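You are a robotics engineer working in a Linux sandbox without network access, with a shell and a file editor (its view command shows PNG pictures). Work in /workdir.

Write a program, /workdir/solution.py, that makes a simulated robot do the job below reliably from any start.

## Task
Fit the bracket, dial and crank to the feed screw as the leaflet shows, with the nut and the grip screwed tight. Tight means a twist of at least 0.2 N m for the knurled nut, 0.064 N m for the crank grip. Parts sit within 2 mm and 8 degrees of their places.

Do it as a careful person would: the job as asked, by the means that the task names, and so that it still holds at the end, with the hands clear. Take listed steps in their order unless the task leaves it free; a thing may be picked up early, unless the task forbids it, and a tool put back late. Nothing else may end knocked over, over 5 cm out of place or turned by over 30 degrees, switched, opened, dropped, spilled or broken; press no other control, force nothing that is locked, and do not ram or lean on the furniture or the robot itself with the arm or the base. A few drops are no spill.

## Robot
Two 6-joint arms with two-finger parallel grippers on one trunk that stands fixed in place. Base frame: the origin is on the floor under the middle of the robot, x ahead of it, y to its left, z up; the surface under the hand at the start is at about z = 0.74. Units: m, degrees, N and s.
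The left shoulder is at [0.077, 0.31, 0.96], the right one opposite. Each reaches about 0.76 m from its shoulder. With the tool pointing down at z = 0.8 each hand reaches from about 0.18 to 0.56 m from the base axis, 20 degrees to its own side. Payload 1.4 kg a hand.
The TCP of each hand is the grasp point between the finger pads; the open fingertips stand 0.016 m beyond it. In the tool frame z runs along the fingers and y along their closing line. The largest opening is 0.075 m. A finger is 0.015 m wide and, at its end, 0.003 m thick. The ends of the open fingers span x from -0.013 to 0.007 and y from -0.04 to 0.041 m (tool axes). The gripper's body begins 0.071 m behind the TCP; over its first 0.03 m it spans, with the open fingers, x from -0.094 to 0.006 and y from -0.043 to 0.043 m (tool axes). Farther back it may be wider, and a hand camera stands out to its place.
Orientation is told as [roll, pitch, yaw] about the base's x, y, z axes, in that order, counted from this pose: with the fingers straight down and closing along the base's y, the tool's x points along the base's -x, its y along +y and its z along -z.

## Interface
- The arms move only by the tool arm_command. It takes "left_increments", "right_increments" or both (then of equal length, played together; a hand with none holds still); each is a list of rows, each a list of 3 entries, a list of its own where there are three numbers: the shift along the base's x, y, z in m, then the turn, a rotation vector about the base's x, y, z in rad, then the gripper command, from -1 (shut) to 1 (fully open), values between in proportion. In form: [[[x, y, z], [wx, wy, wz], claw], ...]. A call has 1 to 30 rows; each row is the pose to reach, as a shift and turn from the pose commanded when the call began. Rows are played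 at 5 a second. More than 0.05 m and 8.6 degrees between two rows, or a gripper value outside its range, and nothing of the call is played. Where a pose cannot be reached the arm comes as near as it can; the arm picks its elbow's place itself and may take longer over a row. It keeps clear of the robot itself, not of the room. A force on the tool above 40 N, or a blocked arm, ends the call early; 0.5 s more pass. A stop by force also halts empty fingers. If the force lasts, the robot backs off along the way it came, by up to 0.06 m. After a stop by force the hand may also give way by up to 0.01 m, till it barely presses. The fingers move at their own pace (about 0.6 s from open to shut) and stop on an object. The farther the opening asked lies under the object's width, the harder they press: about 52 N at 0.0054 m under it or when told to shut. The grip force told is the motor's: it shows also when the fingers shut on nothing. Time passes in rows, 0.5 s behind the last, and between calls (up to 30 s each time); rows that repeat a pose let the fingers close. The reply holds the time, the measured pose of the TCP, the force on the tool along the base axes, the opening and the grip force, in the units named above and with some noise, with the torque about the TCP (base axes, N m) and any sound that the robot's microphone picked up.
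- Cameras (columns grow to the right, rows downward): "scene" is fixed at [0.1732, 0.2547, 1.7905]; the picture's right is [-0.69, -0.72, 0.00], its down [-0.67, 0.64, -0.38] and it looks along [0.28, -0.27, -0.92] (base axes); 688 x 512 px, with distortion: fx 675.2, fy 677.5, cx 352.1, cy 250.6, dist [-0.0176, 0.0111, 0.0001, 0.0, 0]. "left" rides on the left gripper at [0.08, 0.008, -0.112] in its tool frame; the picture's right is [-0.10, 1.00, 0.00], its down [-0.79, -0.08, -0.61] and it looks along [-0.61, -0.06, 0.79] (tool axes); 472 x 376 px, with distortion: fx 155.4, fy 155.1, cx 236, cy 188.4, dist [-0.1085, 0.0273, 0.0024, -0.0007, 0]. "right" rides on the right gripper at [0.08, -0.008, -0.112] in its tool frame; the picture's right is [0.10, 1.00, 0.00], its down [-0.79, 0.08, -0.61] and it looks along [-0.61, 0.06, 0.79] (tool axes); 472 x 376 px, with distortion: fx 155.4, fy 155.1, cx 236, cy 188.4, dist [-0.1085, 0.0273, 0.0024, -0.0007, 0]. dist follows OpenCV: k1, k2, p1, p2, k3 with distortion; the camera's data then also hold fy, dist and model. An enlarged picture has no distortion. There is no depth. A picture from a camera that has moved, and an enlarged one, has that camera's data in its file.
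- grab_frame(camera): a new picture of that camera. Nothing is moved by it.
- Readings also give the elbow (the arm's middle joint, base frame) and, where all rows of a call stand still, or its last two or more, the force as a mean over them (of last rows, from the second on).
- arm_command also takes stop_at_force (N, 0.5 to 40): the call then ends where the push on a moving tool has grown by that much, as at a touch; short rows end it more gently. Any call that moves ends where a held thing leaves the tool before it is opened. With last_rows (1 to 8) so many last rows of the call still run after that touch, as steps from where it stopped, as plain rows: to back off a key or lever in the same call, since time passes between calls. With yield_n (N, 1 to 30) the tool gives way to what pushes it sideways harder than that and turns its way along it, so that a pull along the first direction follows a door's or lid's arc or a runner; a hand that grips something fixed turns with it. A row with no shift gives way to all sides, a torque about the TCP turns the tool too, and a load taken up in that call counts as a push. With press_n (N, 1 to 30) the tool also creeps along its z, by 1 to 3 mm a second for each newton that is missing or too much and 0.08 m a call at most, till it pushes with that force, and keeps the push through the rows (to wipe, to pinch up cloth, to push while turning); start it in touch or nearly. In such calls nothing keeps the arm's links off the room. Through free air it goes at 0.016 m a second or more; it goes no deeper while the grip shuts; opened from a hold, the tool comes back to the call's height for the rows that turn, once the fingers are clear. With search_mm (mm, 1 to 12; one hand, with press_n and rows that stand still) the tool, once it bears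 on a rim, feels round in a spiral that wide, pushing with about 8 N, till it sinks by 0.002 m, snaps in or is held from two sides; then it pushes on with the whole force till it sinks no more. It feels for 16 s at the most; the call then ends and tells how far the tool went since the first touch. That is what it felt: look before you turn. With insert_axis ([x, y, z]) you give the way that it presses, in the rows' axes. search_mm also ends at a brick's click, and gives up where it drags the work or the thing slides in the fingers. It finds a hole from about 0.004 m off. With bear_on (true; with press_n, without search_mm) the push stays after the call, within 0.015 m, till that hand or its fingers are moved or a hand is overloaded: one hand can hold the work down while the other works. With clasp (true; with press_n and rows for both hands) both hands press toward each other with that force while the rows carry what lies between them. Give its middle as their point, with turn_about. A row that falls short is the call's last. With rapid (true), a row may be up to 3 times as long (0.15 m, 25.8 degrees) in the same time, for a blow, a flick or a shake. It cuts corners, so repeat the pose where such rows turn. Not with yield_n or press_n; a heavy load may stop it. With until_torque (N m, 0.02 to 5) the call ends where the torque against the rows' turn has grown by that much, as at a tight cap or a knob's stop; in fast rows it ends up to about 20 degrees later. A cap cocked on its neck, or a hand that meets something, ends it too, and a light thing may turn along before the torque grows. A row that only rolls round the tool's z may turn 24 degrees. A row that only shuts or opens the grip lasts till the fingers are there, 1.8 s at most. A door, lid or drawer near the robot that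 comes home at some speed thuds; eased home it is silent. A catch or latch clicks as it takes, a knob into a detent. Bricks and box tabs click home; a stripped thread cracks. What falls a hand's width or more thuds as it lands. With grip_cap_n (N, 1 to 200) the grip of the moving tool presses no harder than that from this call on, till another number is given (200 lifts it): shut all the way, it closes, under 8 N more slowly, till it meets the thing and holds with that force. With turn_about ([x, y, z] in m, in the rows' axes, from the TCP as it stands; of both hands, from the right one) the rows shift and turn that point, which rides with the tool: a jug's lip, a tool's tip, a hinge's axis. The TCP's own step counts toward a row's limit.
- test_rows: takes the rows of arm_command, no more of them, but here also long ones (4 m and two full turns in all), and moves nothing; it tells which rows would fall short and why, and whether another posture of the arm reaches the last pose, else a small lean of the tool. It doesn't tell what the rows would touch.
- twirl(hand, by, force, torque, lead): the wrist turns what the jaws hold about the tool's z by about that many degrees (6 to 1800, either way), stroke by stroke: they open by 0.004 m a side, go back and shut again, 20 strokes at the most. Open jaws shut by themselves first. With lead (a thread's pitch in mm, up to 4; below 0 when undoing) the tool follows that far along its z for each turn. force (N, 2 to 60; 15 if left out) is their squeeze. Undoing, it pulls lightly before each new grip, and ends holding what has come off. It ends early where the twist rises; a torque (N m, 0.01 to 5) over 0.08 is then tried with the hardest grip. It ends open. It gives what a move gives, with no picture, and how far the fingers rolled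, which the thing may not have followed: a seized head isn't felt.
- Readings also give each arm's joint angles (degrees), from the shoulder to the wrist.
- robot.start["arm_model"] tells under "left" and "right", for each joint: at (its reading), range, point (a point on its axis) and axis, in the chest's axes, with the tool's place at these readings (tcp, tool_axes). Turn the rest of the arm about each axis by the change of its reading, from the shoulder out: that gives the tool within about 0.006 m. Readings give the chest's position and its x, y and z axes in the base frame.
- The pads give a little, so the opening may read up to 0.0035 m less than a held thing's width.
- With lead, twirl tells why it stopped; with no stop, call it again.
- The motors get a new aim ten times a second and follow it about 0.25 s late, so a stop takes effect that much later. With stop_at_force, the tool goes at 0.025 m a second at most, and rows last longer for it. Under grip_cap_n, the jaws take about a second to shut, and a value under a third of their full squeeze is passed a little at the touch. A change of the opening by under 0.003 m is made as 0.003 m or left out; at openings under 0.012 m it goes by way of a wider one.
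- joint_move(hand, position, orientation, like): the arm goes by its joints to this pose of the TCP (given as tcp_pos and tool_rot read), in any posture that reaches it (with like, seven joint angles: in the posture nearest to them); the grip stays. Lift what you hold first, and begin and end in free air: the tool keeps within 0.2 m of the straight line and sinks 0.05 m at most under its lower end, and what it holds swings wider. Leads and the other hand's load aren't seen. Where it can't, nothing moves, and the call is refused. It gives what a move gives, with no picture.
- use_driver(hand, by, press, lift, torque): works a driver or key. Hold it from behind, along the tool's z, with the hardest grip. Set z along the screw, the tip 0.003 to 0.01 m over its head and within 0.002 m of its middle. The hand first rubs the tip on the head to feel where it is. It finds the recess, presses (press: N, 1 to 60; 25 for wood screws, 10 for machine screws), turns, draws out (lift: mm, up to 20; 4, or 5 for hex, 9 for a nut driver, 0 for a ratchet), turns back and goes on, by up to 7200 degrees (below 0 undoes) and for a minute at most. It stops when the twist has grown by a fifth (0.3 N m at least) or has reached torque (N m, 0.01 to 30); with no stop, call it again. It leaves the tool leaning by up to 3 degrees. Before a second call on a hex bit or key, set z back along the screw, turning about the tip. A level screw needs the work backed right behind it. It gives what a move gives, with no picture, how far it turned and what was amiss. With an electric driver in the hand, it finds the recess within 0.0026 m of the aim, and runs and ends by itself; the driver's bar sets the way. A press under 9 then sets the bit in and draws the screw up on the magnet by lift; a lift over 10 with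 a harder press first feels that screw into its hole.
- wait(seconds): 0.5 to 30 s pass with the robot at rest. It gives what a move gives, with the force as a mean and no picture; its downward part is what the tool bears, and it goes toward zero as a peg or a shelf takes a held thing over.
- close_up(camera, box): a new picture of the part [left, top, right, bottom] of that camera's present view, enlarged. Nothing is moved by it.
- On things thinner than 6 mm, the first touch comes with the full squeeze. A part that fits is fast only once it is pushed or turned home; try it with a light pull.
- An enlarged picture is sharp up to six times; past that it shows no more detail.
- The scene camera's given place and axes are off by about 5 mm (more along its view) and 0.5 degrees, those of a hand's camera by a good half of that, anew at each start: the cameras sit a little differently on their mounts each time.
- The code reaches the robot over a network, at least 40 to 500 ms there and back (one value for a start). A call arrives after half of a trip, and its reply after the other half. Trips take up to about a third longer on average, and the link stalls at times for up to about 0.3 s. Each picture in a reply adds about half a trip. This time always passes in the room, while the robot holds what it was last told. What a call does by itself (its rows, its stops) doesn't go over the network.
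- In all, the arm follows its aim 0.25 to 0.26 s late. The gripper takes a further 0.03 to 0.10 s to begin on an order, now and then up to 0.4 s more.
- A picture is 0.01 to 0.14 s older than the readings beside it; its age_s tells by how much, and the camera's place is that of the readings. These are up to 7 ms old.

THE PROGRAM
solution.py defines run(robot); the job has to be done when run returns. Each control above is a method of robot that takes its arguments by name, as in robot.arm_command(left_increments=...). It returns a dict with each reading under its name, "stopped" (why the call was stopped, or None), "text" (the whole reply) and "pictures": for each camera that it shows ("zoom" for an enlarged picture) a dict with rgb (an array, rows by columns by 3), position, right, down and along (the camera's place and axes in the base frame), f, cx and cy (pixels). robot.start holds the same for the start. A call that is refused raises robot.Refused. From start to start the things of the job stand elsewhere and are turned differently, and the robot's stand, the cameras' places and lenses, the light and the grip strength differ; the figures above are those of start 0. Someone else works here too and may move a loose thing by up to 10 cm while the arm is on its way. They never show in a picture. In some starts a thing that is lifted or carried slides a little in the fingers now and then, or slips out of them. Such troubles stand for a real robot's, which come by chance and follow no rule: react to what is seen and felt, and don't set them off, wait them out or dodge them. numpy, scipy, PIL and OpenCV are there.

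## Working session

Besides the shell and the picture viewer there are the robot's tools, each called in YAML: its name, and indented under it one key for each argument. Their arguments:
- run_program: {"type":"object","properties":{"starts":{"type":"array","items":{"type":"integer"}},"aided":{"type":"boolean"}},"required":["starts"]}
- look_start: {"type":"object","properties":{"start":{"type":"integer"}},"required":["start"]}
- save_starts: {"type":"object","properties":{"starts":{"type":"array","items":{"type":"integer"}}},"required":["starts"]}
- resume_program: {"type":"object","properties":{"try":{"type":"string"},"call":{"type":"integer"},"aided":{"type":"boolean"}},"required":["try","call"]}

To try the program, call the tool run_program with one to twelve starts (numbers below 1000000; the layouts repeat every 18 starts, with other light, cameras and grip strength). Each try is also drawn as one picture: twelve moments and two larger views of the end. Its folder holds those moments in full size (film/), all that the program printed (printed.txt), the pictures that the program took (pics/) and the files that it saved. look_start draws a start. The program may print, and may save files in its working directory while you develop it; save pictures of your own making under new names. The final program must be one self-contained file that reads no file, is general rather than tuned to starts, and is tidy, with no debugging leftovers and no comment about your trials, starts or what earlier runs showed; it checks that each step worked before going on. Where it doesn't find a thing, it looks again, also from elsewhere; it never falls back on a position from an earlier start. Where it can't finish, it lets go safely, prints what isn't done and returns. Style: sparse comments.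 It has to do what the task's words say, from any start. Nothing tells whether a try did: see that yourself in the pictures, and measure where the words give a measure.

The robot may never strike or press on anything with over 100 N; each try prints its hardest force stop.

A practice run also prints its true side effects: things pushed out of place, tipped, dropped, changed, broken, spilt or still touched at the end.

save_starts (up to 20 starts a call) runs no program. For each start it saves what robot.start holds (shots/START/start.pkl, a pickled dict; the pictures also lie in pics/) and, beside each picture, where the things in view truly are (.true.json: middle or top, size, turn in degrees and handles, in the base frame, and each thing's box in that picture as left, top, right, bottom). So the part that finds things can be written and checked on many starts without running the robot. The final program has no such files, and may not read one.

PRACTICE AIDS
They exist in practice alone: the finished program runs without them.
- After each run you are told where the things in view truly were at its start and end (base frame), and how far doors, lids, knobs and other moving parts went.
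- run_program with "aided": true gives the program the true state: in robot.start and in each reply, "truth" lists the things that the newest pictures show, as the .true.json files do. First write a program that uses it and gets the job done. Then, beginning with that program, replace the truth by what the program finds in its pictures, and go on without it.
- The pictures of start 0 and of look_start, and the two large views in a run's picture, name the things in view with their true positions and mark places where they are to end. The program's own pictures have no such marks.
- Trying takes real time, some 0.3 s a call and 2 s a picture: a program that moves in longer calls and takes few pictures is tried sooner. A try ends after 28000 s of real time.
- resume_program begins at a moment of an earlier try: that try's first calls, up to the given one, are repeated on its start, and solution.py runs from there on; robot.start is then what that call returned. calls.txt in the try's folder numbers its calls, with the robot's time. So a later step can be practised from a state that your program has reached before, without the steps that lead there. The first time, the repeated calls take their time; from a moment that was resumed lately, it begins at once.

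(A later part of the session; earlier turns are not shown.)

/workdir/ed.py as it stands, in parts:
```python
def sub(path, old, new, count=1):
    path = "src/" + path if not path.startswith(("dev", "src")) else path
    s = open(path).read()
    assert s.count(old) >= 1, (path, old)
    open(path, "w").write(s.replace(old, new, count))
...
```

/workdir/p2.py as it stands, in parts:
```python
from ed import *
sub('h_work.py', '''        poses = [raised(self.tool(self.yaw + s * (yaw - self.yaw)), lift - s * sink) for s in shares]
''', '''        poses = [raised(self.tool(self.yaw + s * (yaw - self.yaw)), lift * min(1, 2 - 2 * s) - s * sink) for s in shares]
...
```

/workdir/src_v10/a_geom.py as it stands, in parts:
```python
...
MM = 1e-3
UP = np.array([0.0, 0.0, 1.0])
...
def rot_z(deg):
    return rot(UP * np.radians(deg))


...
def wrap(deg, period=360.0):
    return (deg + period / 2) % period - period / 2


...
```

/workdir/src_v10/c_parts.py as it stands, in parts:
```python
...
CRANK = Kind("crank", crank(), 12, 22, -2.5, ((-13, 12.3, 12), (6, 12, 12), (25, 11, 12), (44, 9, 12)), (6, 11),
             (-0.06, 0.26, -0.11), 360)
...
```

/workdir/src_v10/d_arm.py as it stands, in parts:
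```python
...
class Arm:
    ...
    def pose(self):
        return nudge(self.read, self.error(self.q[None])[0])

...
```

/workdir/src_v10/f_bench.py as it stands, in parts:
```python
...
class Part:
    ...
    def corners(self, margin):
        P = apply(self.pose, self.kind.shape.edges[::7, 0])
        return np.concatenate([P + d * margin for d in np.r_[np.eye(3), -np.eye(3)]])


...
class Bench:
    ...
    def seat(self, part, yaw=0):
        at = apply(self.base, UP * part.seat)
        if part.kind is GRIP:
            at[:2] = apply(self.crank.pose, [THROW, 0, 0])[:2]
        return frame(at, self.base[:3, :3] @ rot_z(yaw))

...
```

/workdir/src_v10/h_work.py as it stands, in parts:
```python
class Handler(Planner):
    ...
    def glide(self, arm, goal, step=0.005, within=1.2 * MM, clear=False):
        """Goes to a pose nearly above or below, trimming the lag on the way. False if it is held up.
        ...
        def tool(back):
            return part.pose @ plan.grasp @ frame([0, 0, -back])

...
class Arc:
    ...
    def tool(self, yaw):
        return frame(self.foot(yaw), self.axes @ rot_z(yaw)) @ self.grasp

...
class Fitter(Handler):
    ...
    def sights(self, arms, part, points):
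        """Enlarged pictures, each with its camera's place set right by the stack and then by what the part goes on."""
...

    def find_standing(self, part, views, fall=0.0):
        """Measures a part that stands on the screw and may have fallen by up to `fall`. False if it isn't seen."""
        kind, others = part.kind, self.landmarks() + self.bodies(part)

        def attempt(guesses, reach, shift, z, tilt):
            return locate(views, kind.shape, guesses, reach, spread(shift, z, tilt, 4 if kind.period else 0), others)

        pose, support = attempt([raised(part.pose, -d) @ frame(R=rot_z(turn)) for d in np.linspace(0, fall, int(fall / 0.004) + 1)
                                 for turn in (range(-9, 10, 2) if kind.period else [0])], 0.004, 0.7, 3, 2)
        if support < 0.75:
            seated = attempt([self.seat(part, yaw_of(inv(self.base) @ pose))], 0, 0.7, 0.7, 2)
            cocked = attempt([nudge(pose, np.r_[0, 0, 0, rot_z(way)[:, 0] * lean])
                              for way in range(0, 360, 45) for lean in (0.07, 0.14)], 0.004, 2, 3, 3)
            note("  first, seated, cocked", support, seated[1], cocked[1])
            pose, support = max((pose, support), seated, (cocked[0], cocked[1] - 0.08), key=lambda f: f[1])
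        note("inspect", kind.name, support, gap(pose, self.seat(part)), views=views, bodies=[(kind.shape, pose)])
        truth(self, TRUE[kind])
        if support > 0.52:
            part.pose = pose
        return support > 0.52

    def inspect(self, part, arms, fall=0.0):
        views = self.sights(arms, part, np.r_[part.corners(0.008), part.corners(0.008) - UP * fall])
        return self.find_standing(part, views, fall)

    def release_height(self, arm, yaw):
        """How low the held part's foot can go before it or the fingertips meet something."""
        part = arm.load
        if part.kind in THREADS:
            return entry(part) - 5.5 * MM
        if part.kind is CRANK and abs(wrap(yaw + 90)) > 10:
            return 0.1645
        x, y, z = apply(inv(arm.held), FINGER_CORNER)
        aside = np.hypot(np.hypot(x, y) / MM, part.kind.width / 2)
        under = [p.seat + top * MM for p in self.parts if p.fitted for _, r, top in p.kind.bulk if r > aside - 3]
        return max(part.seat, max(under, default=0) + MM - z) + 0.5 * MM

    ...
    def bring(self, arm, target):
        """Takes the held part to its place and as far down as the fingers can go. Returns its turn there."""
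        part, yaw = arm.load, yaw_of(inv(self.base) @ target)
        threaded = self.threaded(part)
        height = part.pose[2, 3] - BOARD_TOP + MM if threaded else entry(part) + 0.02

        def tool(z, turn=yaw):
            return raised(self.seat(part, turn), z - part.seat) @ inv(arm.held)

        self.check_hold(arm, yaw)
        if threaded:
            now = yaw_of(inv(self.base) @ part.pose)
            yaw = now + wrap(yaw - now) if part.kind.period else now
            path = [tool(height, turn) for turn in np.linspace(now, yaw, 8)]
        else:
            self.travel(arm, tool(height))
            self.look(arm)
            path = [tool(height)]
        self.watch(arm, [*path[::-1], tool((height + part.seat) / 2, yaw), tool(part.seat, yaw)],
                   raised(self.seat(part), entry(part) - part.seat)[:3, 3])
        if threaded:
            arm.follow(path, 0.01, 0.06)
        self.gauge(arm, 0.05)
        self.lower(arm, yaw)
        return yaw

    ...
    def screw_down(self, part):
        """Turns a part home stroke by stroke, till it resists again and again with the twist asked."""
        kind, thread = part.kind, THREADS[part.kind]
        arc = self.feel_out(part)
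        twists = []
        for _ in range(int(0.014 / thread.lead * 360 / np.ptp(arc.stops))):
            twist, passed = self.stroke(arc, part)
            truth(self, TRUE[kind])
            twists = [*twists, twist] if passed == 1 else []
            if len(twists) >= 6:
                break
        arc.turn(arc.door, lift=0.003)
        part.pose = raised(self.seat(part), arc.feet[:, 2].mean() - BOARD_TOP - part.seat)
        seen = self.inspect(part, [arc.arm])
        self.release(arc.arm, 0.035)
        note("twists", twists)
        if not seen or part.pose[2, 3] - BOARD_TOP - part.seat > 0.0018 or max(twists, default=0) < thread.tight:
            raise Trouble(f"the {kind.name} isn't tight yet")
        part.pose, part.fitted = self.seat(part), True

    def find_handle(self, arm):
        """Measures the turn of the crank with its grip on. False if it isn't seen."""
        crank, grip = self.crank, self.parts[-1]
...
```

View /workdir/m.png

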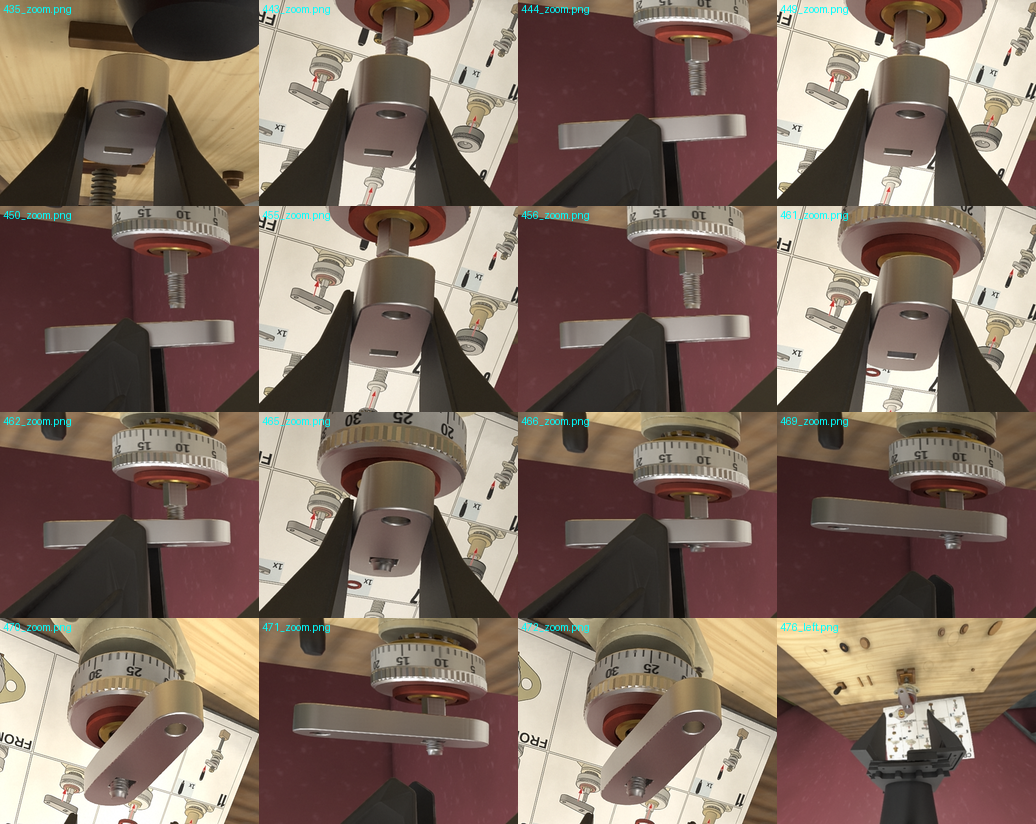

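```bash
cd /workdir && cat t66.py | head -50; echo ------; cat devnote.py; echo -----; cat e0.py; echo ----; cat rs.sh rs2.sh
```

```text
from t60 import *
rng=np.random.default_rng(0)
for k in range(16):
    s=int(rng.integers(18));b=bench(s);p=b.parts[6]
    for q in b.parts[:6]: q.pose=b.seat(q,-90);q.fitted=True
    xy=np.array([-.07,-.08])+rng.normal(0,.05,2)
    p.pose=resting(CRANK,apply(b.base,[*xy,0]),rng.uniform(0,360),90)
    bl=np.r_[b.obstacles([p]),SPINDLE];bl=bl[bl[:,6]>MM]
    if b.distances(apply(inv(b.base)@p.pose,p.kind.shape.edges[::3,0]),bl).min()<0: continue
    t0=time.time();print(s,(xy*1e3).round(),sim(b,p),round(time.time()-t0))
------


import pickle, os, time
_count = [0]
def _fmt(a):
    if isinstance(a, (float, np.floating)): return f"{a:.3f}" if abs(a) < 10 else f"{a:.1f}"
    if isinstance(a, np.ndarray) and a.shape == (6,): return "[" + " ".join(f"{x:.1f}" for x in np.r_[a[:3] * 1e3, np.degrees(a[3:])]) + "]"
    if isinstance(a, np.ndarray) and a.ndim == 1: return "[" + " ".join(f"{x * 1e3:.1f}" for x in a) + "]"
    if isinstance(a, (list, tuple)): return "(" + " ".join(map(_fmt, a)) + ")"
    return str(a)
_log = open("notes.txt", "w") if "runs" in os.getcwd() else None
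def note(*args, view=None, bodies=(), views=None):
    tags = []
    for v in (views or ([view] if view is not None else [])):
        _count[0] += 1
        im = cv2.resize(v.rgb, None, fx=1.5, fy=1.5, interpolation=cv2.INTER_CUBIC)
        for s, T in bodies:
            for x, y in v.project(v.contour(s, T, bodies)[0]) * 1.5 - .5:
                cv2.circle(im, (int(round(x * 16)), int(round(y * 16))), 11, (0, 255, 0), -1, cv2.LINE_AA, 4)
        if _log:
            os.makedirs("dbg", exist_ok=True)
            cv2.imwrite(f"dbg/{_count[0]:03d}.jpg", im[::-1, ::-1, ::-1])
        tags.append(f"#{_count[0]}")
    print(f"{time.process_time():.0f}s", *map(_fmt, args), *tags, file=_log, flush=True)


_rec = open("log.pkl", "wb") if _log else None
def record(*row):
    if _rec:
        pickle.dump(row, _rec); _rec.flush()
_locate, _play = locate, Arm.play
def locate(views, shape, guesses, reach, spread, others=(), hinge=None, least=0.3):
    out = _locate(views, shape, guesses, reach, spread, others, hinge, least)
    if _rec:
        import sys
        names = {id(k.shape): k.name for k in KINDS} | {id(BOARD): "BOARD", id(SCREW): "SCREW"} | {id(hand(o)): o for o in range(0, 80)}
        nm = lambda bs: [(names.get(id(s)), T) for s, T in bs]
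        for v in views:
            if not hasattr(v, "uid"):
                v.uid = _uid[0] = _uid[0] + 1
                record("view", v.uid, cv2.imencode(".jpg", v.rgb, [1, 97, cv2.IMWRITE_JPEG_SAMPLING_FACTOR, cv2.IMWRITE_JPEG_SAMPLING_FACTOR_444])[1], v.f, v.c, v.dist, v.read)
        record("locate", _count[0], [sys._getframe(i).f_code.co_name for i in (1, 2, 3)], [(v.uid, v.T, nm(v.covers)) for v in views], names.get(id(shape)), list(guesses), reach, spread, nm(others), hinge, least, out)
    return out
_uid = [0]
def _logged_play(self, reads, hold=0, first=None, **options):
    import sys
    before = self.command, self.read, getattr(self.robot, "t", 0)
    try:
        return _play(self, reads, hold, first, **options)
    finally:
        record("play", _count[0], sys._getframe(1).f_code.co_name, self.side, before, list(reads), hold, first, self.command, self.read, getattr(self.robot, "t", 0), self.force, self.moment, self.width, self.load and self.load.kind.name)
Arm.play = _logged_play
Chain.__getstate__ = lambda self: {k: v for k, v in self.__dict__.items() if k != "table"}


class Counted:
    def __init__(self, robot, n=0):
        self._r, self.n, self.start, self.Refused, self.truth, self.t = robot, n, robot.start, robot.Refused, {}, 0
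    def __getattr__(self, name):
        f = getattr(self._r, name)
        def call(**kw):
            self.n += 1
            r = f(**kw)
            self.last = r
            self.t = r.get("time", self.t)
            if r.get("truth"):
                self.truth = r["truth"]
            if r.get("stopped"): note("STOPPED", self.n, r["stopped"])
            for k, v in r.items():
                if "out of reach" in k: note("SHORT", self.n, k[:5], v)
            for line in r.get("text", "").splitlines():
                if not (line.startswith(("left_", "right_", "time", "chest", "truth", "picture")) or "joints allow" in line or "out of reach" in line or line.startswith(("stopped", "taken", "stops so far")) or "of its own" in line): note("TEXT", self.n, line[:200])
            return r
        return call
def _names():
    return {id(v): k for k, v in globals().items() if isinstance(v, (type, Kind, Shape)) and not k.startswith("_") and getattr(v, "__module__", __name__) == __name__}
def checkpoint(job, name):
    names = _names()
    class P(pickle.Pickler):
        def persistent_id(self, o):
            return "robot" if o is job.robot else names.get(id(o))
    with open(f"state_{name}.pkl", "wb") as f:
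        pickle.dump(job.robot.n, f); P(f).dump(job)
    note("CHECKPOINT", name, "call", job.robot.n, "t", job.robot.t)
def restore(robot, path):
    class U(pickle.Unpickler):
        def persistent_load(self, k):
            return rb if k == "robot" else globals()[k]
    with open(path, "rb") as f:
        n = pickle.load(f); rb = Counted(robot, n) if robot else None
        return U(f).load()
def truth(job, word):
    th = job.robot.truth
    th = th.get("things", []) if isinstance(th, dict) else th
    scr = [t for t in th if t["name"] == "feed screw board"]
    o = np.array([scr[0]["centre"][0] + .035, scr[0]["centre"][1], .755]) if scr else np.zeros(3)
    extra = []
    for t in th:
        if word == "grip" and t["name"] in ("feed screw", "screw bracket", "crank arm", "knurled nut"): extra.append(f"{t['name'][-5:]} {t['yaw']}")
        if word in t["name"] and "board" not in t["name"] and not (word == "race" and abs(t["centre"][0] - o[0] + .115) < .001 and t["centre"][2] < .767):
            note("   TRUE", t["name"], np.array(t["centre"]) - o, "foot/top", np.array(t["foot_top_z"]) - .755, "tilt", t["tilt"], "yaw", t["yaw"])
    if extra: note("   YAWS", *extra)
TRUE = {RACE: "race", BRACKET: "bracket", HUB: "hub", DIAL: "graduated", FIBRE: "fibre", CRANK: "crank arm", WASHER: "black", NUT: "nut", GRIP: "grip"}
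_troubles, MAXT = [0], [9]
def raise_in_dev(job):
    _troubles[0] += 1
    if _troubles[0] > MAXT[0]: raise SystemExit("too many troubles")


def sabotage(job, drops):
    """Dev only: drops = [(kind, caller, share)]; opens the fingers at that share of the next such move."""
    import sys
    real = job.robot._r.arm_command
    class R:
        def __getattr__(s, k): return getattr(inner, k)
        def arm_command(s, **kw):
            names = [sys._getframe(i).f_code.co_name for i in range(1, 7) if sys._getframe(i).f_back]
            for a in job.arms:
                rows = kw.get(a.side + "_increments")
                if rows and a.load and drops and drops[0][0] is a.load.kind and drops[0][1] in names and "follow" in names and len(rows) > 4:
                    k = int(drops.pop(0)[2] * (len(rows) - 1))
                    wide = min(1, 2 * (a.width + 0.008) / 0.075 - 1)
                    rows = rows[:k] + [[*r[:2], wide] for r in (rows[k:k + 2] + [rows[min(k + 1, len(rows) - 1)]] * 3)[:4]]
                    rows = (rows + [[*rows[-1][:2], -1]] * 2)[-30:]
                    note("SABOTAGE", a.load.kind.name, k, apply(inv(job.base), a.load.pose[:3, 3]) + np.array(rows[-1][0]))
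                    r = real(**{a.side + "_increments": rows})
                    r["stopped"] = "sabotage"
                    return r
            return real(**kw)
    inner = job.robot._r
    job.robot._r = R()


def upset(job, part, tilt=180):
    """Dev only: leaves a part on its head or side, by way of the other hand."""
    global stable_tilts
    plan = job.picks(part, part.pose, (45,))[0]
    job.take(plan.arm, part, plan.grasp)
    keep, grasps = stable_tilts, job.grasps
    stable_tilts = lambda kind: [tilt]
    job.grasps = lambda kind, pose, pitch, anyhow=False: grasps(kind, pose @ overturned(kind) if pose is job.base else pose, pitch, anyhow)
    try:
        job.hand_over(plan.arm) if tilt == 180 else job.put_aside(plan.arm)
    finally:
        stable_tilts = keep; del job.grasps
    note("UPSET", part.kind.name); truth(job, TRUE[part.kind])
    part.lost = True
-----

----
# usage: rs.sh run state 'python statements'
cat > e42.py <<F


def run(robot):
    job = restore(robot, "/workdir/runs/$1/state_$2.pkl")
    for a in job.arms:
        a.take(robot.start); a.command = a.read
    def until(test):
        due = job.due
        job.due = lambda: None if test() else due()
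        global checkpoint
        keep = checkpoint
        def checkpoint(j, name):
            d = j.__dict__.pop("due"); keep(j, name); j.due = d
        job.assemble()
    $3
F
sh build.sh e42.py; grep "CHECKPOINT $2 " runs/$1/notes.txt
# usage: rs2.sh run state : finish one recovery of the stress test
cat e43.py > e44.py; cat >> e44.py <<F

def run(robot):
    job = restore(robot, "/workdir/runs/$1/state_$2.pkl")
    for a in job.arms:
        a.take(robot.start); a.command = a.read
    job.left = 0; job.drops[:] = []; MAXT[0] = 5
    try: job.assemble()
    except Done: pass
F
sh build.sh e44.py; grep "CHECKPOINT $2 " runs/$1/notes.txt
```

```bash
cd /workdir && cat src/f_bench.py
```

```text
@dataclass(eq=False)
class Part:
    kind: Kind
    seat: float             # height of its foot over the board once fitted
    pose: np.ndarray = None
    home: np.ndarray = None     # where it was last picked up
    fitted: bool = False
    lost: bool = False
    tries: int = 0
    doubted: tuple = ()         # places where it seemed to be but couldn't be had

    @property
    def body(self):
        return self.kind.shape, self.pose

    @property
    def middle(self):
        return apply(self.pose, UP * self.kind.height * MM / 2)

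    def corners(self, margin):
        P = apply(self.pose, self.kind.shape.edges[::7, 0])
        return np.concatenate([P + d * margin for d in np.r_[np.eye(3), -np.eye(3)]])


def entry(part):
    """The height over the board at which a part's foot meets what it goes on."""
    return 0.164 if part.kind is GRIP else 0.181


def spread(shift, z, tilt, turn):
    return np.array([shift * MM, shift * MM, z * MM, *np.radians([tilt, tilt, turn])])


class Bench:
    """What is known of the board and the parts, and the looking and moving that keep it up to date."""

    def __init__(self, robot):
        self.robot = robot
        self.arms = [Arm(robot, "left"), Arm(robot, "right")]
        self.base = None
        self.parts = [Part(kind, seat * MM) for kind, seat in STEPS]

    @property
    def crank(self):
        return next(p for p in self.parts if p.kind is CRANK)

    def other(self, arm):
        return self.arms[arm is self.arms[0]]

    def seat(self, part, yaw=0):
        at = apply(self.base, UP * part.seat)
        if part.kind is GRIP:
            at[:2] = apply(self.crank.pose, [THROW, 0, 0])[:2]
        return frame(at, self.base[:3, :3] @ rot_z(yaw))

    def threaded(self, part, depth=0.002):
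        """Whether a part is on the screw, or in the crank's hole, by that depth at least."""
        off = gap(part.pose, self.seat(part))
        return norm(off[:2]) < 0.006 and -0.006 < off[2] < entry(part) - part.seat - depth and tilt_of(part.pose) < 30

    # Seeing

    def landmarks(self):
        return [(BOARD, self.base), (SCREW, self.base)]

    def bodies(self, but=None):
        return [p.body for p in self.parts if p.pose is not None and p is not but]

    def screens(self, part, pose):
        """What may hide a part at that pose."""
        low = bool(lowest(part.kind, pose) < BOARD_TOP + 0.003)
        return self.landmarks() + self.bodies(part) + [(RACK, self.base)] * low

    def dress(self, view, arm=None):
        if arm:
            view.T = arm.pose @ arm.mount
        view.covers = [(hand(a.opening), a.pose) for a in self.arms]
        return view

    def match_board(self, view, pivot, doubt, base):
        """The move that lays the board on the picture, its covariance and support."""
        marks, rest = [(BOARD, base), (SCREW, base)], self.bodies()
        starts = [np.eye(4)]
        if np.trace(doubt[3:, 3:]) > 0.014 ** 2:
            starts += seek(view, marks, pivot, doubt, rest, 2)
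        found = []
        for start in starts:
            move, cov, support = fit([view], [(s, start @ T) for s, T in marks], pivot, 9 * doubt,
                                     [(s, start @ T) for s, T in rest], 9, spread(1.5, 1.5, 0.4, 0.4), 0.7)
            found.append((move @ start, 3 * cov + np.diag(spread(0.15, 0.15, 0.04, 0.04) ** 2), support))
        return max(found, key=lambda f: f[2])

    def look(self, arm):
        """A picture whose board shows where the hand truly is."""
        view = self.dress(arm.picture())
        pose = arm.pose
        for wider in (0, 1):
            doubt = arm.doubt() + wider * np.diag(spread(4, 4, 1.2, 1.2) ** 2)
            move, cov, support = self.match_board(view, pose[:3, 3], doubt, self.base)
            note("look", arm.side, support, gap(inv(move) @ pose, pose), view=view, bodies=[(s, move @ T) for s, T in self.landmarks()])
            if support > 0.45:
                arm.learn(inv(move) @ pose, cov)
                break
        return self.dress(view, arm)

    def find_board(self):
        for x, y, pitch in [(0.34, 0.2, 10), (0.36, 0.14, 25), (0.3, 0.3, 5), (0.4, 0.22, 20)]:
            for arm in self.arms:
                if arm.pose[2, 3] < 1.0:
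                    arm.follow([arm.above(arm.pose, 1.01 - arm.pose[2, 3])])
                arm.follow([frame([x, y * arm.sign, 1.04], hand_axes(-10 * arm.sign, pitch))], hold=2)
            views = [self.dress(arm.picture()) for arm in self.arms]
            best, loose = (0.5, None, None), np.diag(spread(12, 0, 0, 2) ** 2)
            for guess in guess_board(views, 0.25) + guess_board(views, 0.04):
                moves, covs, supports = zip(*(self.match_board(v, a.read[:3, 3], a.doubt() + loose, guess)
                                              for a, v in zip(self.arms, views)))
                note("board", guess[:2, 3], supports)
                if min(supports) > best[0]:
                    best = min(supports), [inv(move @ guess) @ a.read for a, move in zip(self.arms, moves)], covs
                if best[0] > 0.6:
                    break
            if best[1]:
                return self.set_board(*best[1:])
        raise Trouble("the board with the feed screw wasn't found")

    def set_board(self, tools, covs):
        """Places the board where it best agrees with both hands, whose poses against it are known."""
        read, local = (np.array([complex(*T[:2, 3]) for T in poses]) for poses in ([a.read for a in self.arms], tools))
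        turn = np.angle((read[0] - read[1]) / (local[0] - local[1]))
        at = (read - local * np.exp(1j * turn)).mean()
        self.base = frame([at.real, at.imag, BOARD_TOP], rot(UP * turn))
        for arm, tool, cov in zip(self.arms, tools, covs):
            arm.learn(self.base @ tool, cov)

    def calibrate(self, arm):
        """Finds how the camera sits on the hand, from the fingertips against the board."""
        shape = fingertips(arm.opening)
        for x, y in [(-0.09, 0.2), (-0.12, 0.14), (-0.06, 0.26)]:
            self.travel(arm, self.stance(arm, x, y * arm.sign, 0.12))
            self.look(arm)
            tips = [shape.edges[shape.edges[:, 0, 1] * side > 0, 0] for side in (1, -1)]
            views = [arm.zoom(apply(arm.pose, P[P[:, 2] > -0.005])) for P in tips]
            for v in views:
                v.T = arm.camera
            T, support = locate(views, shape, [np.eye(4)], 0.009, spread(2.5, 3.5, 0.25, 0.25))
            note("mount", arm.side, support, gap(T, np.eye(4)), view=views[0], bodies=[(shape, T)])
            if support > 0.6:
                arm.remount(inv(T) @ arm.camera)
                return
        raise Trouble(f"the {arm.side} fingertips weren't seen")

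    def stance(self, arm, x, y, z):
        """The steepest pose for looking down from about this place over the board."""
        at = apply(self.base, [x, y, z])
        inward = unit((arm.chain.root - at) * [1, 1, 0])
        poses = [frame(at + inward * back, hand_axes(0, pitch))
                 for back in np.arange(0, 0.3, 0.03) for pitch in (5, 15)]
        return poses[np.argmax(arm.room(poses) > 4)]

    def off_board(self, point):
        """How far outside the board's edge a point lies, and the way out."""
        x, y, _ = apply(inv(self.base), point)
        far, way = max([(-0.175 - x, (-1, 0)), (x - 0.105, (1, 0)), (y - 0.36, (0, 1)), (-0.36 - y, (0, -1))])
        return far, self.base[:3, :2] @ way

    def overlaps(self, part, pose, *fixtures):
        """How deep each of a part's edge points would lie in the other parts or these fixtures."""
        return -self.distances(apply(inv(self.base) @ pose, part.kind.shape.edges[::5, 0]), self.obstacles([part], fixtures))

    def measure(self, view, part, reach, turns=(0,), tilt=0):
        """A loose part's pose from an enlarged picture: flat on one of the floors, or leaning on something."""
        kind, found = part.kind, []
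        middle, turn = UP * kind.height * MM / 2, 8 if kind.period or 0 < tilt < 180 else 0
        yaw = bearing(part.pose[:2, 2]) if 0 < tilt < 180 else heading_of(part.pose) if kind.period else 0
        flat = [frame(part.middle, resting(kind, UP, yaw + t, tilt)[:3, :3]) @ frame(-middle) for t in turns]

        def settled(poses, floor):
            rays = [apply(T, middle) - view.eye for T in poses]
            return [frame(ray * (BOARD_TOP + floor * MM - lowest(kind, T)) / ray[2]) @ T for T, ray in zip(poses, rays)]

        def attempt(guesses, within, loose):
            return locate([view], kind.shape, guesses, within, loose, self.screens(part, guesses[0]))

        def try_leaning(poses, ways, leans, floor):
            poses = [nudge(T, np.r_[0, 0, 0, np.cross(UP, way) * np.radians(lean)], apply(T, middle))
                     for T, way, lean in product(poses, ways, leans)]
            rough, _ = attempt(settled(poses, floor), reach, spread(3, 3, 8, turn))
            for rise in (-2.8, -1.4, 0, 1.4, 2.8):
                T, support = attempt(settled([rough], floor + rise), 0.002, spread(3, 2, 5, turn))
                found.append((T, support - 0.05))

        racked = kind in RACKED and not tilt
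        for floor in (-15, 0, 3.7 if kind is GRIP else 7) if racked else (-15, 0):
            guesses = settled(flat, floor)
            far = self.off_board(apply(guesses[0], middle))[0]
            if far > 0 if floor < 0 else far < 0.006:
                T, support = attempt(guesses, reach, spread(8, 0.3, 2 if turn and tilt else 0.2, turn))
                spots = apply(inv(self.base) @ T, [(x * MM, 0, 0) for x, _, _ in kind.bulk]) * [1, 1, 0]
                aside = self.distances(spots, HOLDERS).min()
                if not racked or (aside < 0.008 if floor > 0 else aside > 0.004):
                    found.append((T, support))
                doubtful = floor == 0 and part.lost and reach > 0.012 and support < 0.8
                if doubtful and self.overlaps(part, T, HOLDERS, VICE).max() > -0.008:
                    try_leaning([T], [rot_z(a)[0] for a in range(0, 360, 45)], (8, 20, 31, 42), 0)
        far, way = self.off_board(part.middle)
        if reach <= 0.012 and abs(tilt_of(part.pose) - tilt) > 3:
            try_leaning([part.pose], [UP], [0], -15 * (lowest(kind, part.pose) < BOARD_TOP - 0.007))
        elif -0.012 < far < max(kind.width, kind.height) * MM + 0.01 and way[0] < 0.5:
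            try_leaning(flat, [way], (10, 18, 26, 34), -15)
        T, support = max(found, key=lambda f: f[1], default=(part.pose, 0))
        if kind in FACES and support > 0.5:
            T = FACES[kind](view, T)
        note("measure", kind.name, tilt, [f[1] for f in found], apply(inv(self.base), T[:3, 3]), tilt_of(T), yaw_of(T), view=view, bodies=[(kind.shape, T)])
        return T, support

    def identify(self, view, part, fallen):
        """The pose and support of a part that may lie any way round."""
        kind = part.kind
        turns = np.arange(0, kind.period, 15 if kind is BRACKET else 180) if kind.period else [0]
        found = [self.measure(view, part, 0.018, turns)]
        for tilt in RESTS.get(kind, ()):
            if tilt == 180 and (fallen or kind is NUT or found[0][1] < 0.7):
                found.append(self.measure(view, part, 0.018, turns, tilt))
            elif fallen and max(f[1] for f in found) < 0.8:
                found.append(self.measure(view, part, 0.018, np.arange(0, 360, 15), tilt))
        return max(found, key=lambda f: f[1])

    def hints(self, view, kind, fallen):
        """Poses at which a part may be, as (score, pose)."""
        racked, found = kind in RACKED and not fallen, []
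        for score, T in scan(view, self.base, kind, 8 if racked else 4):
            aside = self.distances(apply(inv(self.base), T[:3, 3]), HOLDERS)
            if score > 0.15 and aside < 0.012 if racked else score > (0.15 if fallen else 0.25):
                found.append((score * (0.6 if kind in (GRIP, CRANK) else 1), T))
        if fallen:
            for tilt in side_tilts(kind):
                found += [(score * 0.6, T) for score, T in scan(view, self.base, kind, 3, tilt) if score > 0.15]
            for score, point in blots(view, self.base, self.landmarks() + self.bodies()):
                ray = point - view.eye
                found.append((score * 0.5, frame(point + ray * 0.008 / ray[2] - UP * kind.height * MM / 2)))
        return found

    def spot(self, arm, fallen=False):
        """Looks for the parts whose places aren't known, from where the arm is."""
        view = self.look(arm)
        missing = {p.kind for p in self.parts if p.pose is None}
        hints = [(*hint, kind) for kind in KINDS if kind in missing for hint in self.hints(view, kind, fallen)]
        for _, T, kind in sorted(hints, key=lambda h: -h[0]):
            part = next((p for p in self.parts if p.kind is kind and p.pose is None), None)
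            ray = apply(T, UP * kind.height * MM * (0.5 if fallen else 1)) - view.eye
            floor = view.eye + ray * (BOARD_TOP + MM - view.eye[2]) / ray[2]
            x = apply(inv(self.base), T[:3, 3])[0]
            if part and -0.3 < x < 0.135 and view.clear(floor[None], self.landmarks() + self.bodies())[0]:
                part.pose = T
                part.pose, support = self.identify(self.dress(arm.zoom(part.corners(0.02))), part, fallen)
                note("spot", kind.name, _, support, tilt_of(part.pose))
                if not self.credible(view, part, support, fallen):
                    part.pose = None

    def credible(self, view, part, support, fallen):
        """Whether a find is the part, by its outline, its colour and its place."""
        kind, tilt = part.kind, tilt_of(part.pose)
        a = np.arange(24) * np.pi / 12
        face = np.c_[np.cos(a), np.sin(a), 0 * a] * np.mean(kind.face) + UP * kind.height * (0.5 if tilt > 45 else 1)
        colour = likeness(view.sample(view.project(apply(part.pose, face * MM))), board_tint(view, self.base), kind).mean()
        # A bright part that leans mirrors the room, so its colour tells nothing.
        alike = colour > (0.1 if support < 0.8 else 0.03) or fallen and 8 < tilt < 172
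        placed = fallen or kind not in RACKED or tilt < 5 and part.pose[2, 3] > BOARD_TOP + 0.003
        free = not fallen or (self.overlaps(part, part.pose, VICE, LEAFLET) > 0.002).mean() < 0.15
        doubted = any(norm(part.middle - point) < 0.012 for point in part.doubted)
        note("  credible", colour, alike, placed, free, doubted)
        return support > 0.66 - 0.12 * colour * fallen and alike and placed and free and not doubted

    def survey(self, wanted, near=None):
        """Looks from one place after another till the wanted parts are found; first round the point `near`."""
        places = [(arm, x, y * arm.sign, z)
                  for x, y, z in [(-0.11, 0.2, 0.19), (-0.13, 0.06, 0.24), (-0.05, 0.33, 0.17), (-0.2, 0.2, 0.19),
                                  (-0.02, 0.16, 0.15), (-0.15, 0.42, 0.19)] for arm in self.arms]
        if near is not None:
            x, y, _ = apply(inv(self.base), near)
            places.sort(key=lambda p: np.hypot(p[1] + 0.04 - x, p[2] - y))
            places.insert(0, (self.arms[int(near[1] < 0)], x - 0.04, y, 0.17 if abs(y) > 0.12 else 0.24))
        for arm, *place in places:
            if all(p.pose is not None for p in wanted):
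                return
            self.park(self.other(arm))
            self.travel(arm, self.stance(arm, *place))
            self.spot(arm, near is not None)

    # Keeping clear

    def obstacles(self, but=(), fixtures=(GROUND, HOLDERS, VICE, LEAFLET)):
        back, rows = inv(self.base), []
        for p in self.parts:
            if p.pose is None or p in but:
                continue
            T = back @ p.pose
            if tilt_of(T) < 45:
                rows += [(*apply(T, [x * MM, 0, 0])[:2], 0, 0, r * MM, T[2, 3],
                          apply(T, [x * MM, 0, top * MM])[2] + r * MM * norm(T[2, :2])) for x, r, top in p.kind.bulk]
            else:
                P, mid = apply(back, p.corners(0)), apply(back, p.middle)[:2]
                rows.append((*mid, 0, 0, np.linalg.norm(P[:, :2] - mid, axis=1).max(), P[:, 2].min(), P[:, 2].max()))
        rows += [(*apply(back, [x, y, 0])[:2], a, b, r, z0 - BOARD_TOP, z1 - BOARD_TOP)
                 for x, y, a, b, r, z0, z1 in TRUNK]
        return np.concatenate([rows, *fixtures])

    @staticmethod
    def distances(P, blocks):
        x, y, z = (P[..., i, None] for i in range(3))
        cx, cy, a, b, r, z0, z1 = blocks.T
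        side = np.hypot(np.maximum(np.abs(x - cx) - a, 0), np.maximum(np.abs(y - cy) - b, 0)) - r
        over = np.maximum(z - z1, z0 - z)
        return (np.hypot(np.maximum(side, 0), np.maximum(over, 0)) + np.minimum(np.maximum(side, over), 0)).min(-1)

    def clearance(self, poses, balls, blocks):
        T = inv(self.base) @ np.array(poses)
        P = balls[:, :3] @ T[:, :3, :3].transpose(0, 2, 1) + T[:, None, :3, 3]
        return (self.distances(P, blocks) - balls[:, 3]).min(1)

    def limb_clearance(self, arm, q, blocks):
        balls = arm.chain.limb(q)
        return (self.distances(apply(inv(self.base), balls[..., :3]), blocks) - balls[..., 3]).min(1)

    @staticmethod
    def apart(moving, standing):
        """The gap between each row of one arm's balls and all of the other's."""
        standing = standing.reshape(-1, 4)
        flat = moving.reshape(-1, 4)
        gaps = cdist(flat[:, :3], standing[:, :3]) - standing[:, 3] - flat[:, 3:]
        return gaps.reshape(len(moving), -1).min(1)

    def route(self, arm, goal):
        """The clearest way to a pose: its poses, and how far each keeps from the things around."""
        start, balls, other = arm.pose, hand_balls(arm.opening), self.other(arm).balls()
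        if arm.load:
            points = apply(arm.held, arm.load.kind.shape.edges[::9, 0])
            balls = np.r_[balls, np.c_[points, np.full(len(points), 0.003)]]
        blocks = np.r_[self.obstacles([a.load for a in self.arms]), SPINDLE]

        def room(q):
            clear = np.minimum(self.clearance(arm.poses(q), balls, blocks), self.limb_clearance(arm, q, blocks))
            return clear, np.minimum(clear, self.apart(arm.chain.balls(q, arm.opening), other) - 0.04)

        ends = room(arm.chain.solve(arm.readings([start, goal]))[0])[1]
        found = []
        for back, high in [(None, 0), *((b, h) for b in (0, 0.05, 0.11) for h in (0.88, 0.94, 1.0, 1.05))]:
            vias = [] if back is None else [
                nudge(T, np.r_[unit(arm.chain.root - T[:3, 3])[:2] * back, max(0, high - T[2, 3]), 0, 0, 0])
                for T in (start, goal)]
            q, spare = arm.chain.solve(arm.readings([start, *vias, goal]))
            if vias and spare[1:-1].min() < min(3, spare[0], spare[-1]) - 0.5:
                continue
            q = np.concatenate([np.linspace(a, b, int(np.abs(b - a).max() / 0.05) + 2)[1:] for a, b in zip(q, q[1:])])
            path = arm.poses(q)
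            way = np.cumsum(np.linalg.norm(np.diff(np.r_[[start], path][:, :3, 3], axis=0), axis=1))
            wanted = np.minimum(0.025, np.minimum(ends[0] + 0.3 * way, ends[1] + 0.3 * (way[-1] - way)))
            clear, free = room(q)
            lack = max(0, (wanted - free).max() - 0.002)
            found.append((lack + 0.005 * way[-1], [*path[:-1], goal], clear))
            if lack == 0:
                break
        return min(found, key=lambda f: f[0])[1:]

    def travel(self, arm, goal, polite=False):
        """Takes the hand to a pose, slowly where it passes close. The other hand makes room, unless polite."""
        other = self.other(arm)
        if arm.room([goal])[0] < -5:
            raise Trouble(f"the {arm.side} arm can't reach where it has to go")
        for _ in range(3):
            if norm(gap(goal, arm.pose) * [1, 1, 1, 0.1, 0.1, 0.1]) < 0.008:
                return
            path, clear = self.route(arm, goal)
            if not polite and self.apart(arm.balls(path), other.balls()).min() < 0.075:
                self.park(other)
                path, clear = self.route(arm, goal)
            note("travel", arm.side, goal[:3, 3], clear[[0, clear.argmin(), -1]])
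            if clear.min() < min(clear[0], 0) - 0.002:
                raise Trouble(f"the {arm.side} arm has no clear way")
            pace = np.clip(0.25 + clear / 0.05, 0.3, 1)
            stopped = arm.follow(path, 0.03 * pace, 0.11 * pace, hold=2)
            if not stopped or norm(gap(goal, arm.pose)[:3]) < 0.012:
                return
            if "other arm" not in stopped or polite:
                break
            self.park(other)
        raise Trouble(f"the {arm.side} arm was stopped on its way: {stopped}")

    def park(self, arm):
        self.travel(arm, frame([0.29, 0.43 * arm.sign, 1.03], hand_axes(10 * arm.sign, 15)), polite=True)
```

```bash
cd /workdir && grep -n "^def locate" -A42 src/a_geom.py; grep -n "THROW\b" src/c_parts.py; grep -n "def zoom" -A22 src/d_arm.py; grep -n "def above" -A14 src/d_arm.py
```

```text
402:def locate(views, shape, guesses, reach, spread, others=(), hinge=None, least=0.3):
403-    """Finds a shape near one of the guesses. Returns its pose and support.
404-
405-    hinge: a turn, as a rotation vector, that it may have made beyond the spread;
406-    least: the share of its contour that has to be in sight for full support."""
407-    search = np.minimum(spread, [0.5 * MM] * 3 + [0.15] * 3)
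408-    cov = np.diag(np.square(spread) + 1e-14)
409-    if hinge is not None:
410-        cov[3:, 3:] += np.outer(hinge, hinge)
411-        search[3:] = np.maximum(search[3:], np.minimum(np.abs(hinge), 0.15))
412-    found = []
413-    for leads in [views, *([v] for v in views if len(views) > 1)]:
414-        T = match(leads, shape, guesses, reach, spread, others)
415-        move, _, support = fit(views, [(shape, T)], T[:3, 3], cov, others, 9, search, 1.3, 40)
416-        T = move @ T
417-        shown = max(len(v.contour(shape, T, others)[0]) / len(shape.contour(apply(inv(T), v.eye))[0]) for v in views)
418-        found.append((T, support * min(1, shown / least)))
419-        if found[-1][1] > 0.78:
420-            break
421-    return max(found, key=lambda f: f[1] + 0.04 * (f is found[0]))
422-
423-
424-def seek(view, bodies, pivot, cov, others=(), count=3):
425-    """A random search for moves, within cov, that bring the bodies near the picture's edges."""
426-    P, tangent = (np.concatenate(a) for a in zip(*(view.contour(*b, [*bodies, *others]) for b in bodies)))
427-    if len(P) < 20:
428-        return
429-    every = len(P) // 250 + 1
430-    P, tangent = P[::every], tangent[::every]
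431-    uv, n = view.normals(P, tangent)
432-    J = np.stack([view.jacobian(P, np.tile(e, (len(P), 1)), pivot) for e in np.eye(2)], 1) @ np.linalg.cholesky(cov)
433-    wanted = np.c_[n[:, 0] ** 2 - n[:, 1] ** 2, 2 * n[:, 0] * n[:, 1]]
434-    size = np.sqrt(np.median((J ** 2).sum((1, 2))))
435-    fields = [cv2.GaussianBlur(view.field, (0, 0), size * k + 0.3) for k in (0.15, 0.08, 0.03)]
436-    rng = np.random.default_rng(0)
437-
438-    def score(samples, field):
439-        x, y = np.clip(uv[..., None] + J @ samples.T, 0, view.size[:, None] - 1).astype(int).transpose(1, 0, 2)
440-        return np.einsum("psk,pk->s", field[y, x], wanted) * np.exp(-0.01 * (samples ** 2).sum(1))
441-
442-    first = rng.normal(size=(4000, 6)) * 1.2
443-    merit = score(first, fields[0])
444-    for _ in range(count):
24:    return s.lathe([(4.5, 12), (3.5, 12), (3.5, 0)], at=(THROW / MM, 0))
130:THROW = 44.3 * MM
217:    def zoom(self, points):
218-        """An enlarged picture that takes in the points."""
219-        self.lens.T = self.pose @ self.mount
220-        uv = self.lens.project(points)
221-        size = self.lens.size
222-        half = size * np.clip((np.ptp(uv, axis=0) / size).max(), 1 / 6, 0.9) / 2
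223-        mid = np.clip((uv.min(0) + uv.max(0)) / 2, half, size - half)
224-        return self.picture(np.r_[mid - half, mid + half].round())
120:    def above(self, pose, rise):
121-        """A pose raised, and drawn toward the shoulder where the arm can't reach straight up."""
122-        back = unit((self.chain.root - pose[:3, 3]) * [1, 1, 0])
123-        poses = [nudge(pose, np.r_[(UP + back * b) * rise, 0, 0, 0]) for b in (0, 0.1, 0.2, 0.35)]
124-        return poses[np.argmax(np.minimum(self.room(poses), 0.5))]
125-
126-    @property
127-    def opening(self):
128-        return round(self.width / MM)
129-
130-    def balls(self, poses=None):
131-        q = self.q[None] if poses is None else self.chain.solve(self.readings(poses))[0]
132-        return self.chain.balls(q, self.opening)
133-
134-    def play(self, reads, hold=0, first=None, **options):
```

```bash
cd /workdir && python - <<'E'
from ed import *
sub("c_parts.py","THROW = 44.3 * MM\n","THROW = 44.3 * MM\nSQUARE_TOP = 0.1645     # the height over the board from which the crank turns freely\n")
sub("h_work.py","            return 0.1645\n","            return SQUARE_TOP\n")
sub("h_work.py",'''    def find_standing(self, part, views, fall=0.0):
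        """Measures a part that stands on the screw and may have fallen by up to `fall`. False if it isn't seen."""''',
'''    def find_standing(self, part, views, fall=0.0, swing=9):
        """Measures a part that stands on the screw and may have fallen and swung by so much. False if it isn't seen."""''')
sub("h_work.py","(range(-9, 10, 2) if kind.period else [0])]","(range(-swing, swing + 1, 2) if kind.period else [0])]")
sub("h_work.py",'''    def inspect(self, part, arms, fall=0.0):
        views = self.sights(arms, part, np.r_[part.corners(0.008), part.corners(0.008) - UP * fall])
        return self.find_standing(part, views, fall)
''','''    def inspect(self, part, arms, fall=0.0):
        points, axis = np.r_[part.corners(0.008), part.corners(0.008) - UP * fall], part.pose[:3, 3]
        seen = self.find_standing(part, self.sights(arms, part, points), fall)
        if seen or not part.kind.period:
            return seen
        points = np.concatenate([(points - axis) @ rot_z(turn) + axis for turn in range(0, 360, 45)])
        found = self.find_standing(part, self.sights(arms, part, points), fall, part.kind.period // 2)
        return found and self.find_standing(part, self.sights(arms, part, part.corners(0.008)))
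''')
sub("h_work.py",'''            yaw = now + wrap(yaw - now) if part.kind.period else now
''','''            yaw = now + wrap(yaw - now) if part.kind.period else now
            if part.kind is CRANK and abs(yaw - now) > 10 and height < SQUARE_TOP - 0.002:
                height = SQUARE_TOP + MM
                self.glide(arm, tool(height, now), clear=True)
''')
sub("h_work.py",'''        part.pose, part.fitted = self.seat(part), True

    def find_handle''','''        part.pose, part.fitted = self.seat(part), True
        print(f"The {kind.name} took a twist of {max(twists):.2f} N m.")

    def find_handle''')
E
grep -n "period" src/c_parts.py | head -5; grep -n "^CRANK\|^BRACKET" -A1 src/c_parts.py; sed -n 1,40p t60.py; grep -n "^def match" -A32 src/a_geom.py
```

```text
107:    period: float = 0       # the turn after which it looks the same; 0 where it is round
134:BRACKET = Kind("bracket", bracket(), 20, 44, 10.7, ((0, 23, 20), (27, 13, 8), (-27, 13, 8)), (15, 21), (-0.1, 0.13, 0.14), 180)
135-HUB = Kind("hub", Shape().lathe([(6.35, 0), (19, 0), (19, 3.1), (18.2, 3.9), (11, 3.9), (11, 25), (10, 26), (6.35, 26),
--
141:CRANK = Kind("crank", crank(), 12, 22, -2.5, ((-13, 12.3, 12), (6, 12, 12), (25, 11, 12), (44, 9, 12)), (6, 11),
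142-             (-0.06, 0.26, -0.11), 360)
from t10 import *
import collections
def sim(b,p):
    out=[]
    for step in range(4):
        try: plan=b.choose(p)
        except Trouble:
            best=[]
            for arm in b.arms:
                P=[p.pose@G for pi in (0,15,30,45) for G in b.grasps(p.kind,p.pose,pi,True)]
                best+=[(b.pick_ease(arm,p,P).max(),arm.room(P).max())]
            return out+['NONE '+str(np.round(best).astype(int).tolist()).replace(' ','')]
        if plan.target is None:
            plan.arm.load,plan.arm.held=p,inv(plan.grasp)
            try: h=b.plan_handover(plan.arm)
            except Trouble: plan.arm.load=None;return out+['NOHO']
            plan.arm.load=None
            p.pose=h.target
            t=next((t for spot in b.free_spots(p)[:40] for _,t in b.puts(h.arm,p,h.grasp,spot,[0])),None)
            if t is None: return out+['NOPUT']
            p.pose=t;out.append('ho')
        elif plan.ferry: p.pose=plan.target;out.append('ferry')
        else: return out+['ok']
    return out+['LOOP']
if __name__=='__main__':
  rng=np.random.default_rng(int(sys.argv[1]));t00=time.time()
  while time.time()-t00<float(sys.argv[2]):
    s=int(rng.integers(18));b=bench(s);i=int(rng.choice([0,1,3,4,5,6,6,6,7,8,9,9,9]));p=b.parts[i]
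    if p.pose is None: continue
    home=apply(inv(b.base),p.pose[:3,3])
    for q in b.parts[:i]: q.pose=b.seat(q,-90);q.fitted=True
    rests=[0] if p.kind is CRANK else [88] if p.kind is GRIP else [0,*RESTS.get(p.kind,())]
    tilt=rests[rng.integers(len(rests))]
    xy=home[:2]*rng.uniform(0,1)**.5+rng.normal(0,.05,2)
    far=b.off_board(apply(b.base,[*xy,0]))[0]
    r=max(abs(x)+r for x,r,_ in p.kind.bulk)*MM if p.kind is not GRIP else .02
    if -0.004<far<r or xy[0]>.135: continue
    z=0 if far<0 else -.015
    pose=resting(p.kind,apply(b.base,[*xy,z]),rng.uniform(0,360),tilt)
    bl=np.r_[b.obstacles([p]),SPINDLE];bl=bl[bl[:,6]>MM]
378:def match(views, shape, guesses, reach, spread, others):
379-    """The best of the guesses, shifted by up to `reach` to where its edges match the pictures'."""
380-    best = -np.inf, guesses[0]
381-    for guess in guesses:
382-        rows, shifts, total = [], [], 0.0
383-        for v in views:
384-            P, tangent = v.contour(shape, guess, others)
385-            if len(P) < 12:
386-                continue
387-            mid = P.mean(0)
388-            r = int(min(reach * v.f[0] / norm(mid - v.eye), 150)) + 1
389-            score = correlate(v.field, *stencil(*v.normals(P, tangent)), -r, r)
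390-            far = np.square(np.arange(-r, r + 1) / r)
391-            score *= 1 - 0.15 * (far[:, None] + far)
392-            total += score.max()
393-            shifts += list(np.array(np.unravel_index(score.argmax(), score.shape))[::-1] - r)
394-            rows += list(v.jacobian(np.array([mid, mid]), np.eye(2), mid)[:, :3])
395-        if rows and total > best[0]:
396-            A = np.array(rows) * spread[:3]
397-            shift = np.linalg.solve(A.T @ A + np.eye(3), A.T @ shifts) * spread[:3]
398-            best = total, nudge(guess, np.r_[shift, 0, 0, 0])
399-    return best[1]
400-
401-
402-def locate(views, shape, guesses, reach, spread, others=(), hinge=None, least=0.3):
403-    """Finds a shape near one of the guesses. Returns its pose and support.
404-
405-    hinge: a turn, as a rotation vector, that it may have made beyond the spread;
406-    least: the share of its contour that has to be in sight for full support."""
407-    search = np.minimum(spread, [0.5 * MM] * 3 + [0.15] * 3)
408-    cov = np.diag(np.square(spread) + 1e-14)
409-    if hinge is not None:
410-        cov[3:, 3:] += np.outer(hinge, hinge)
```

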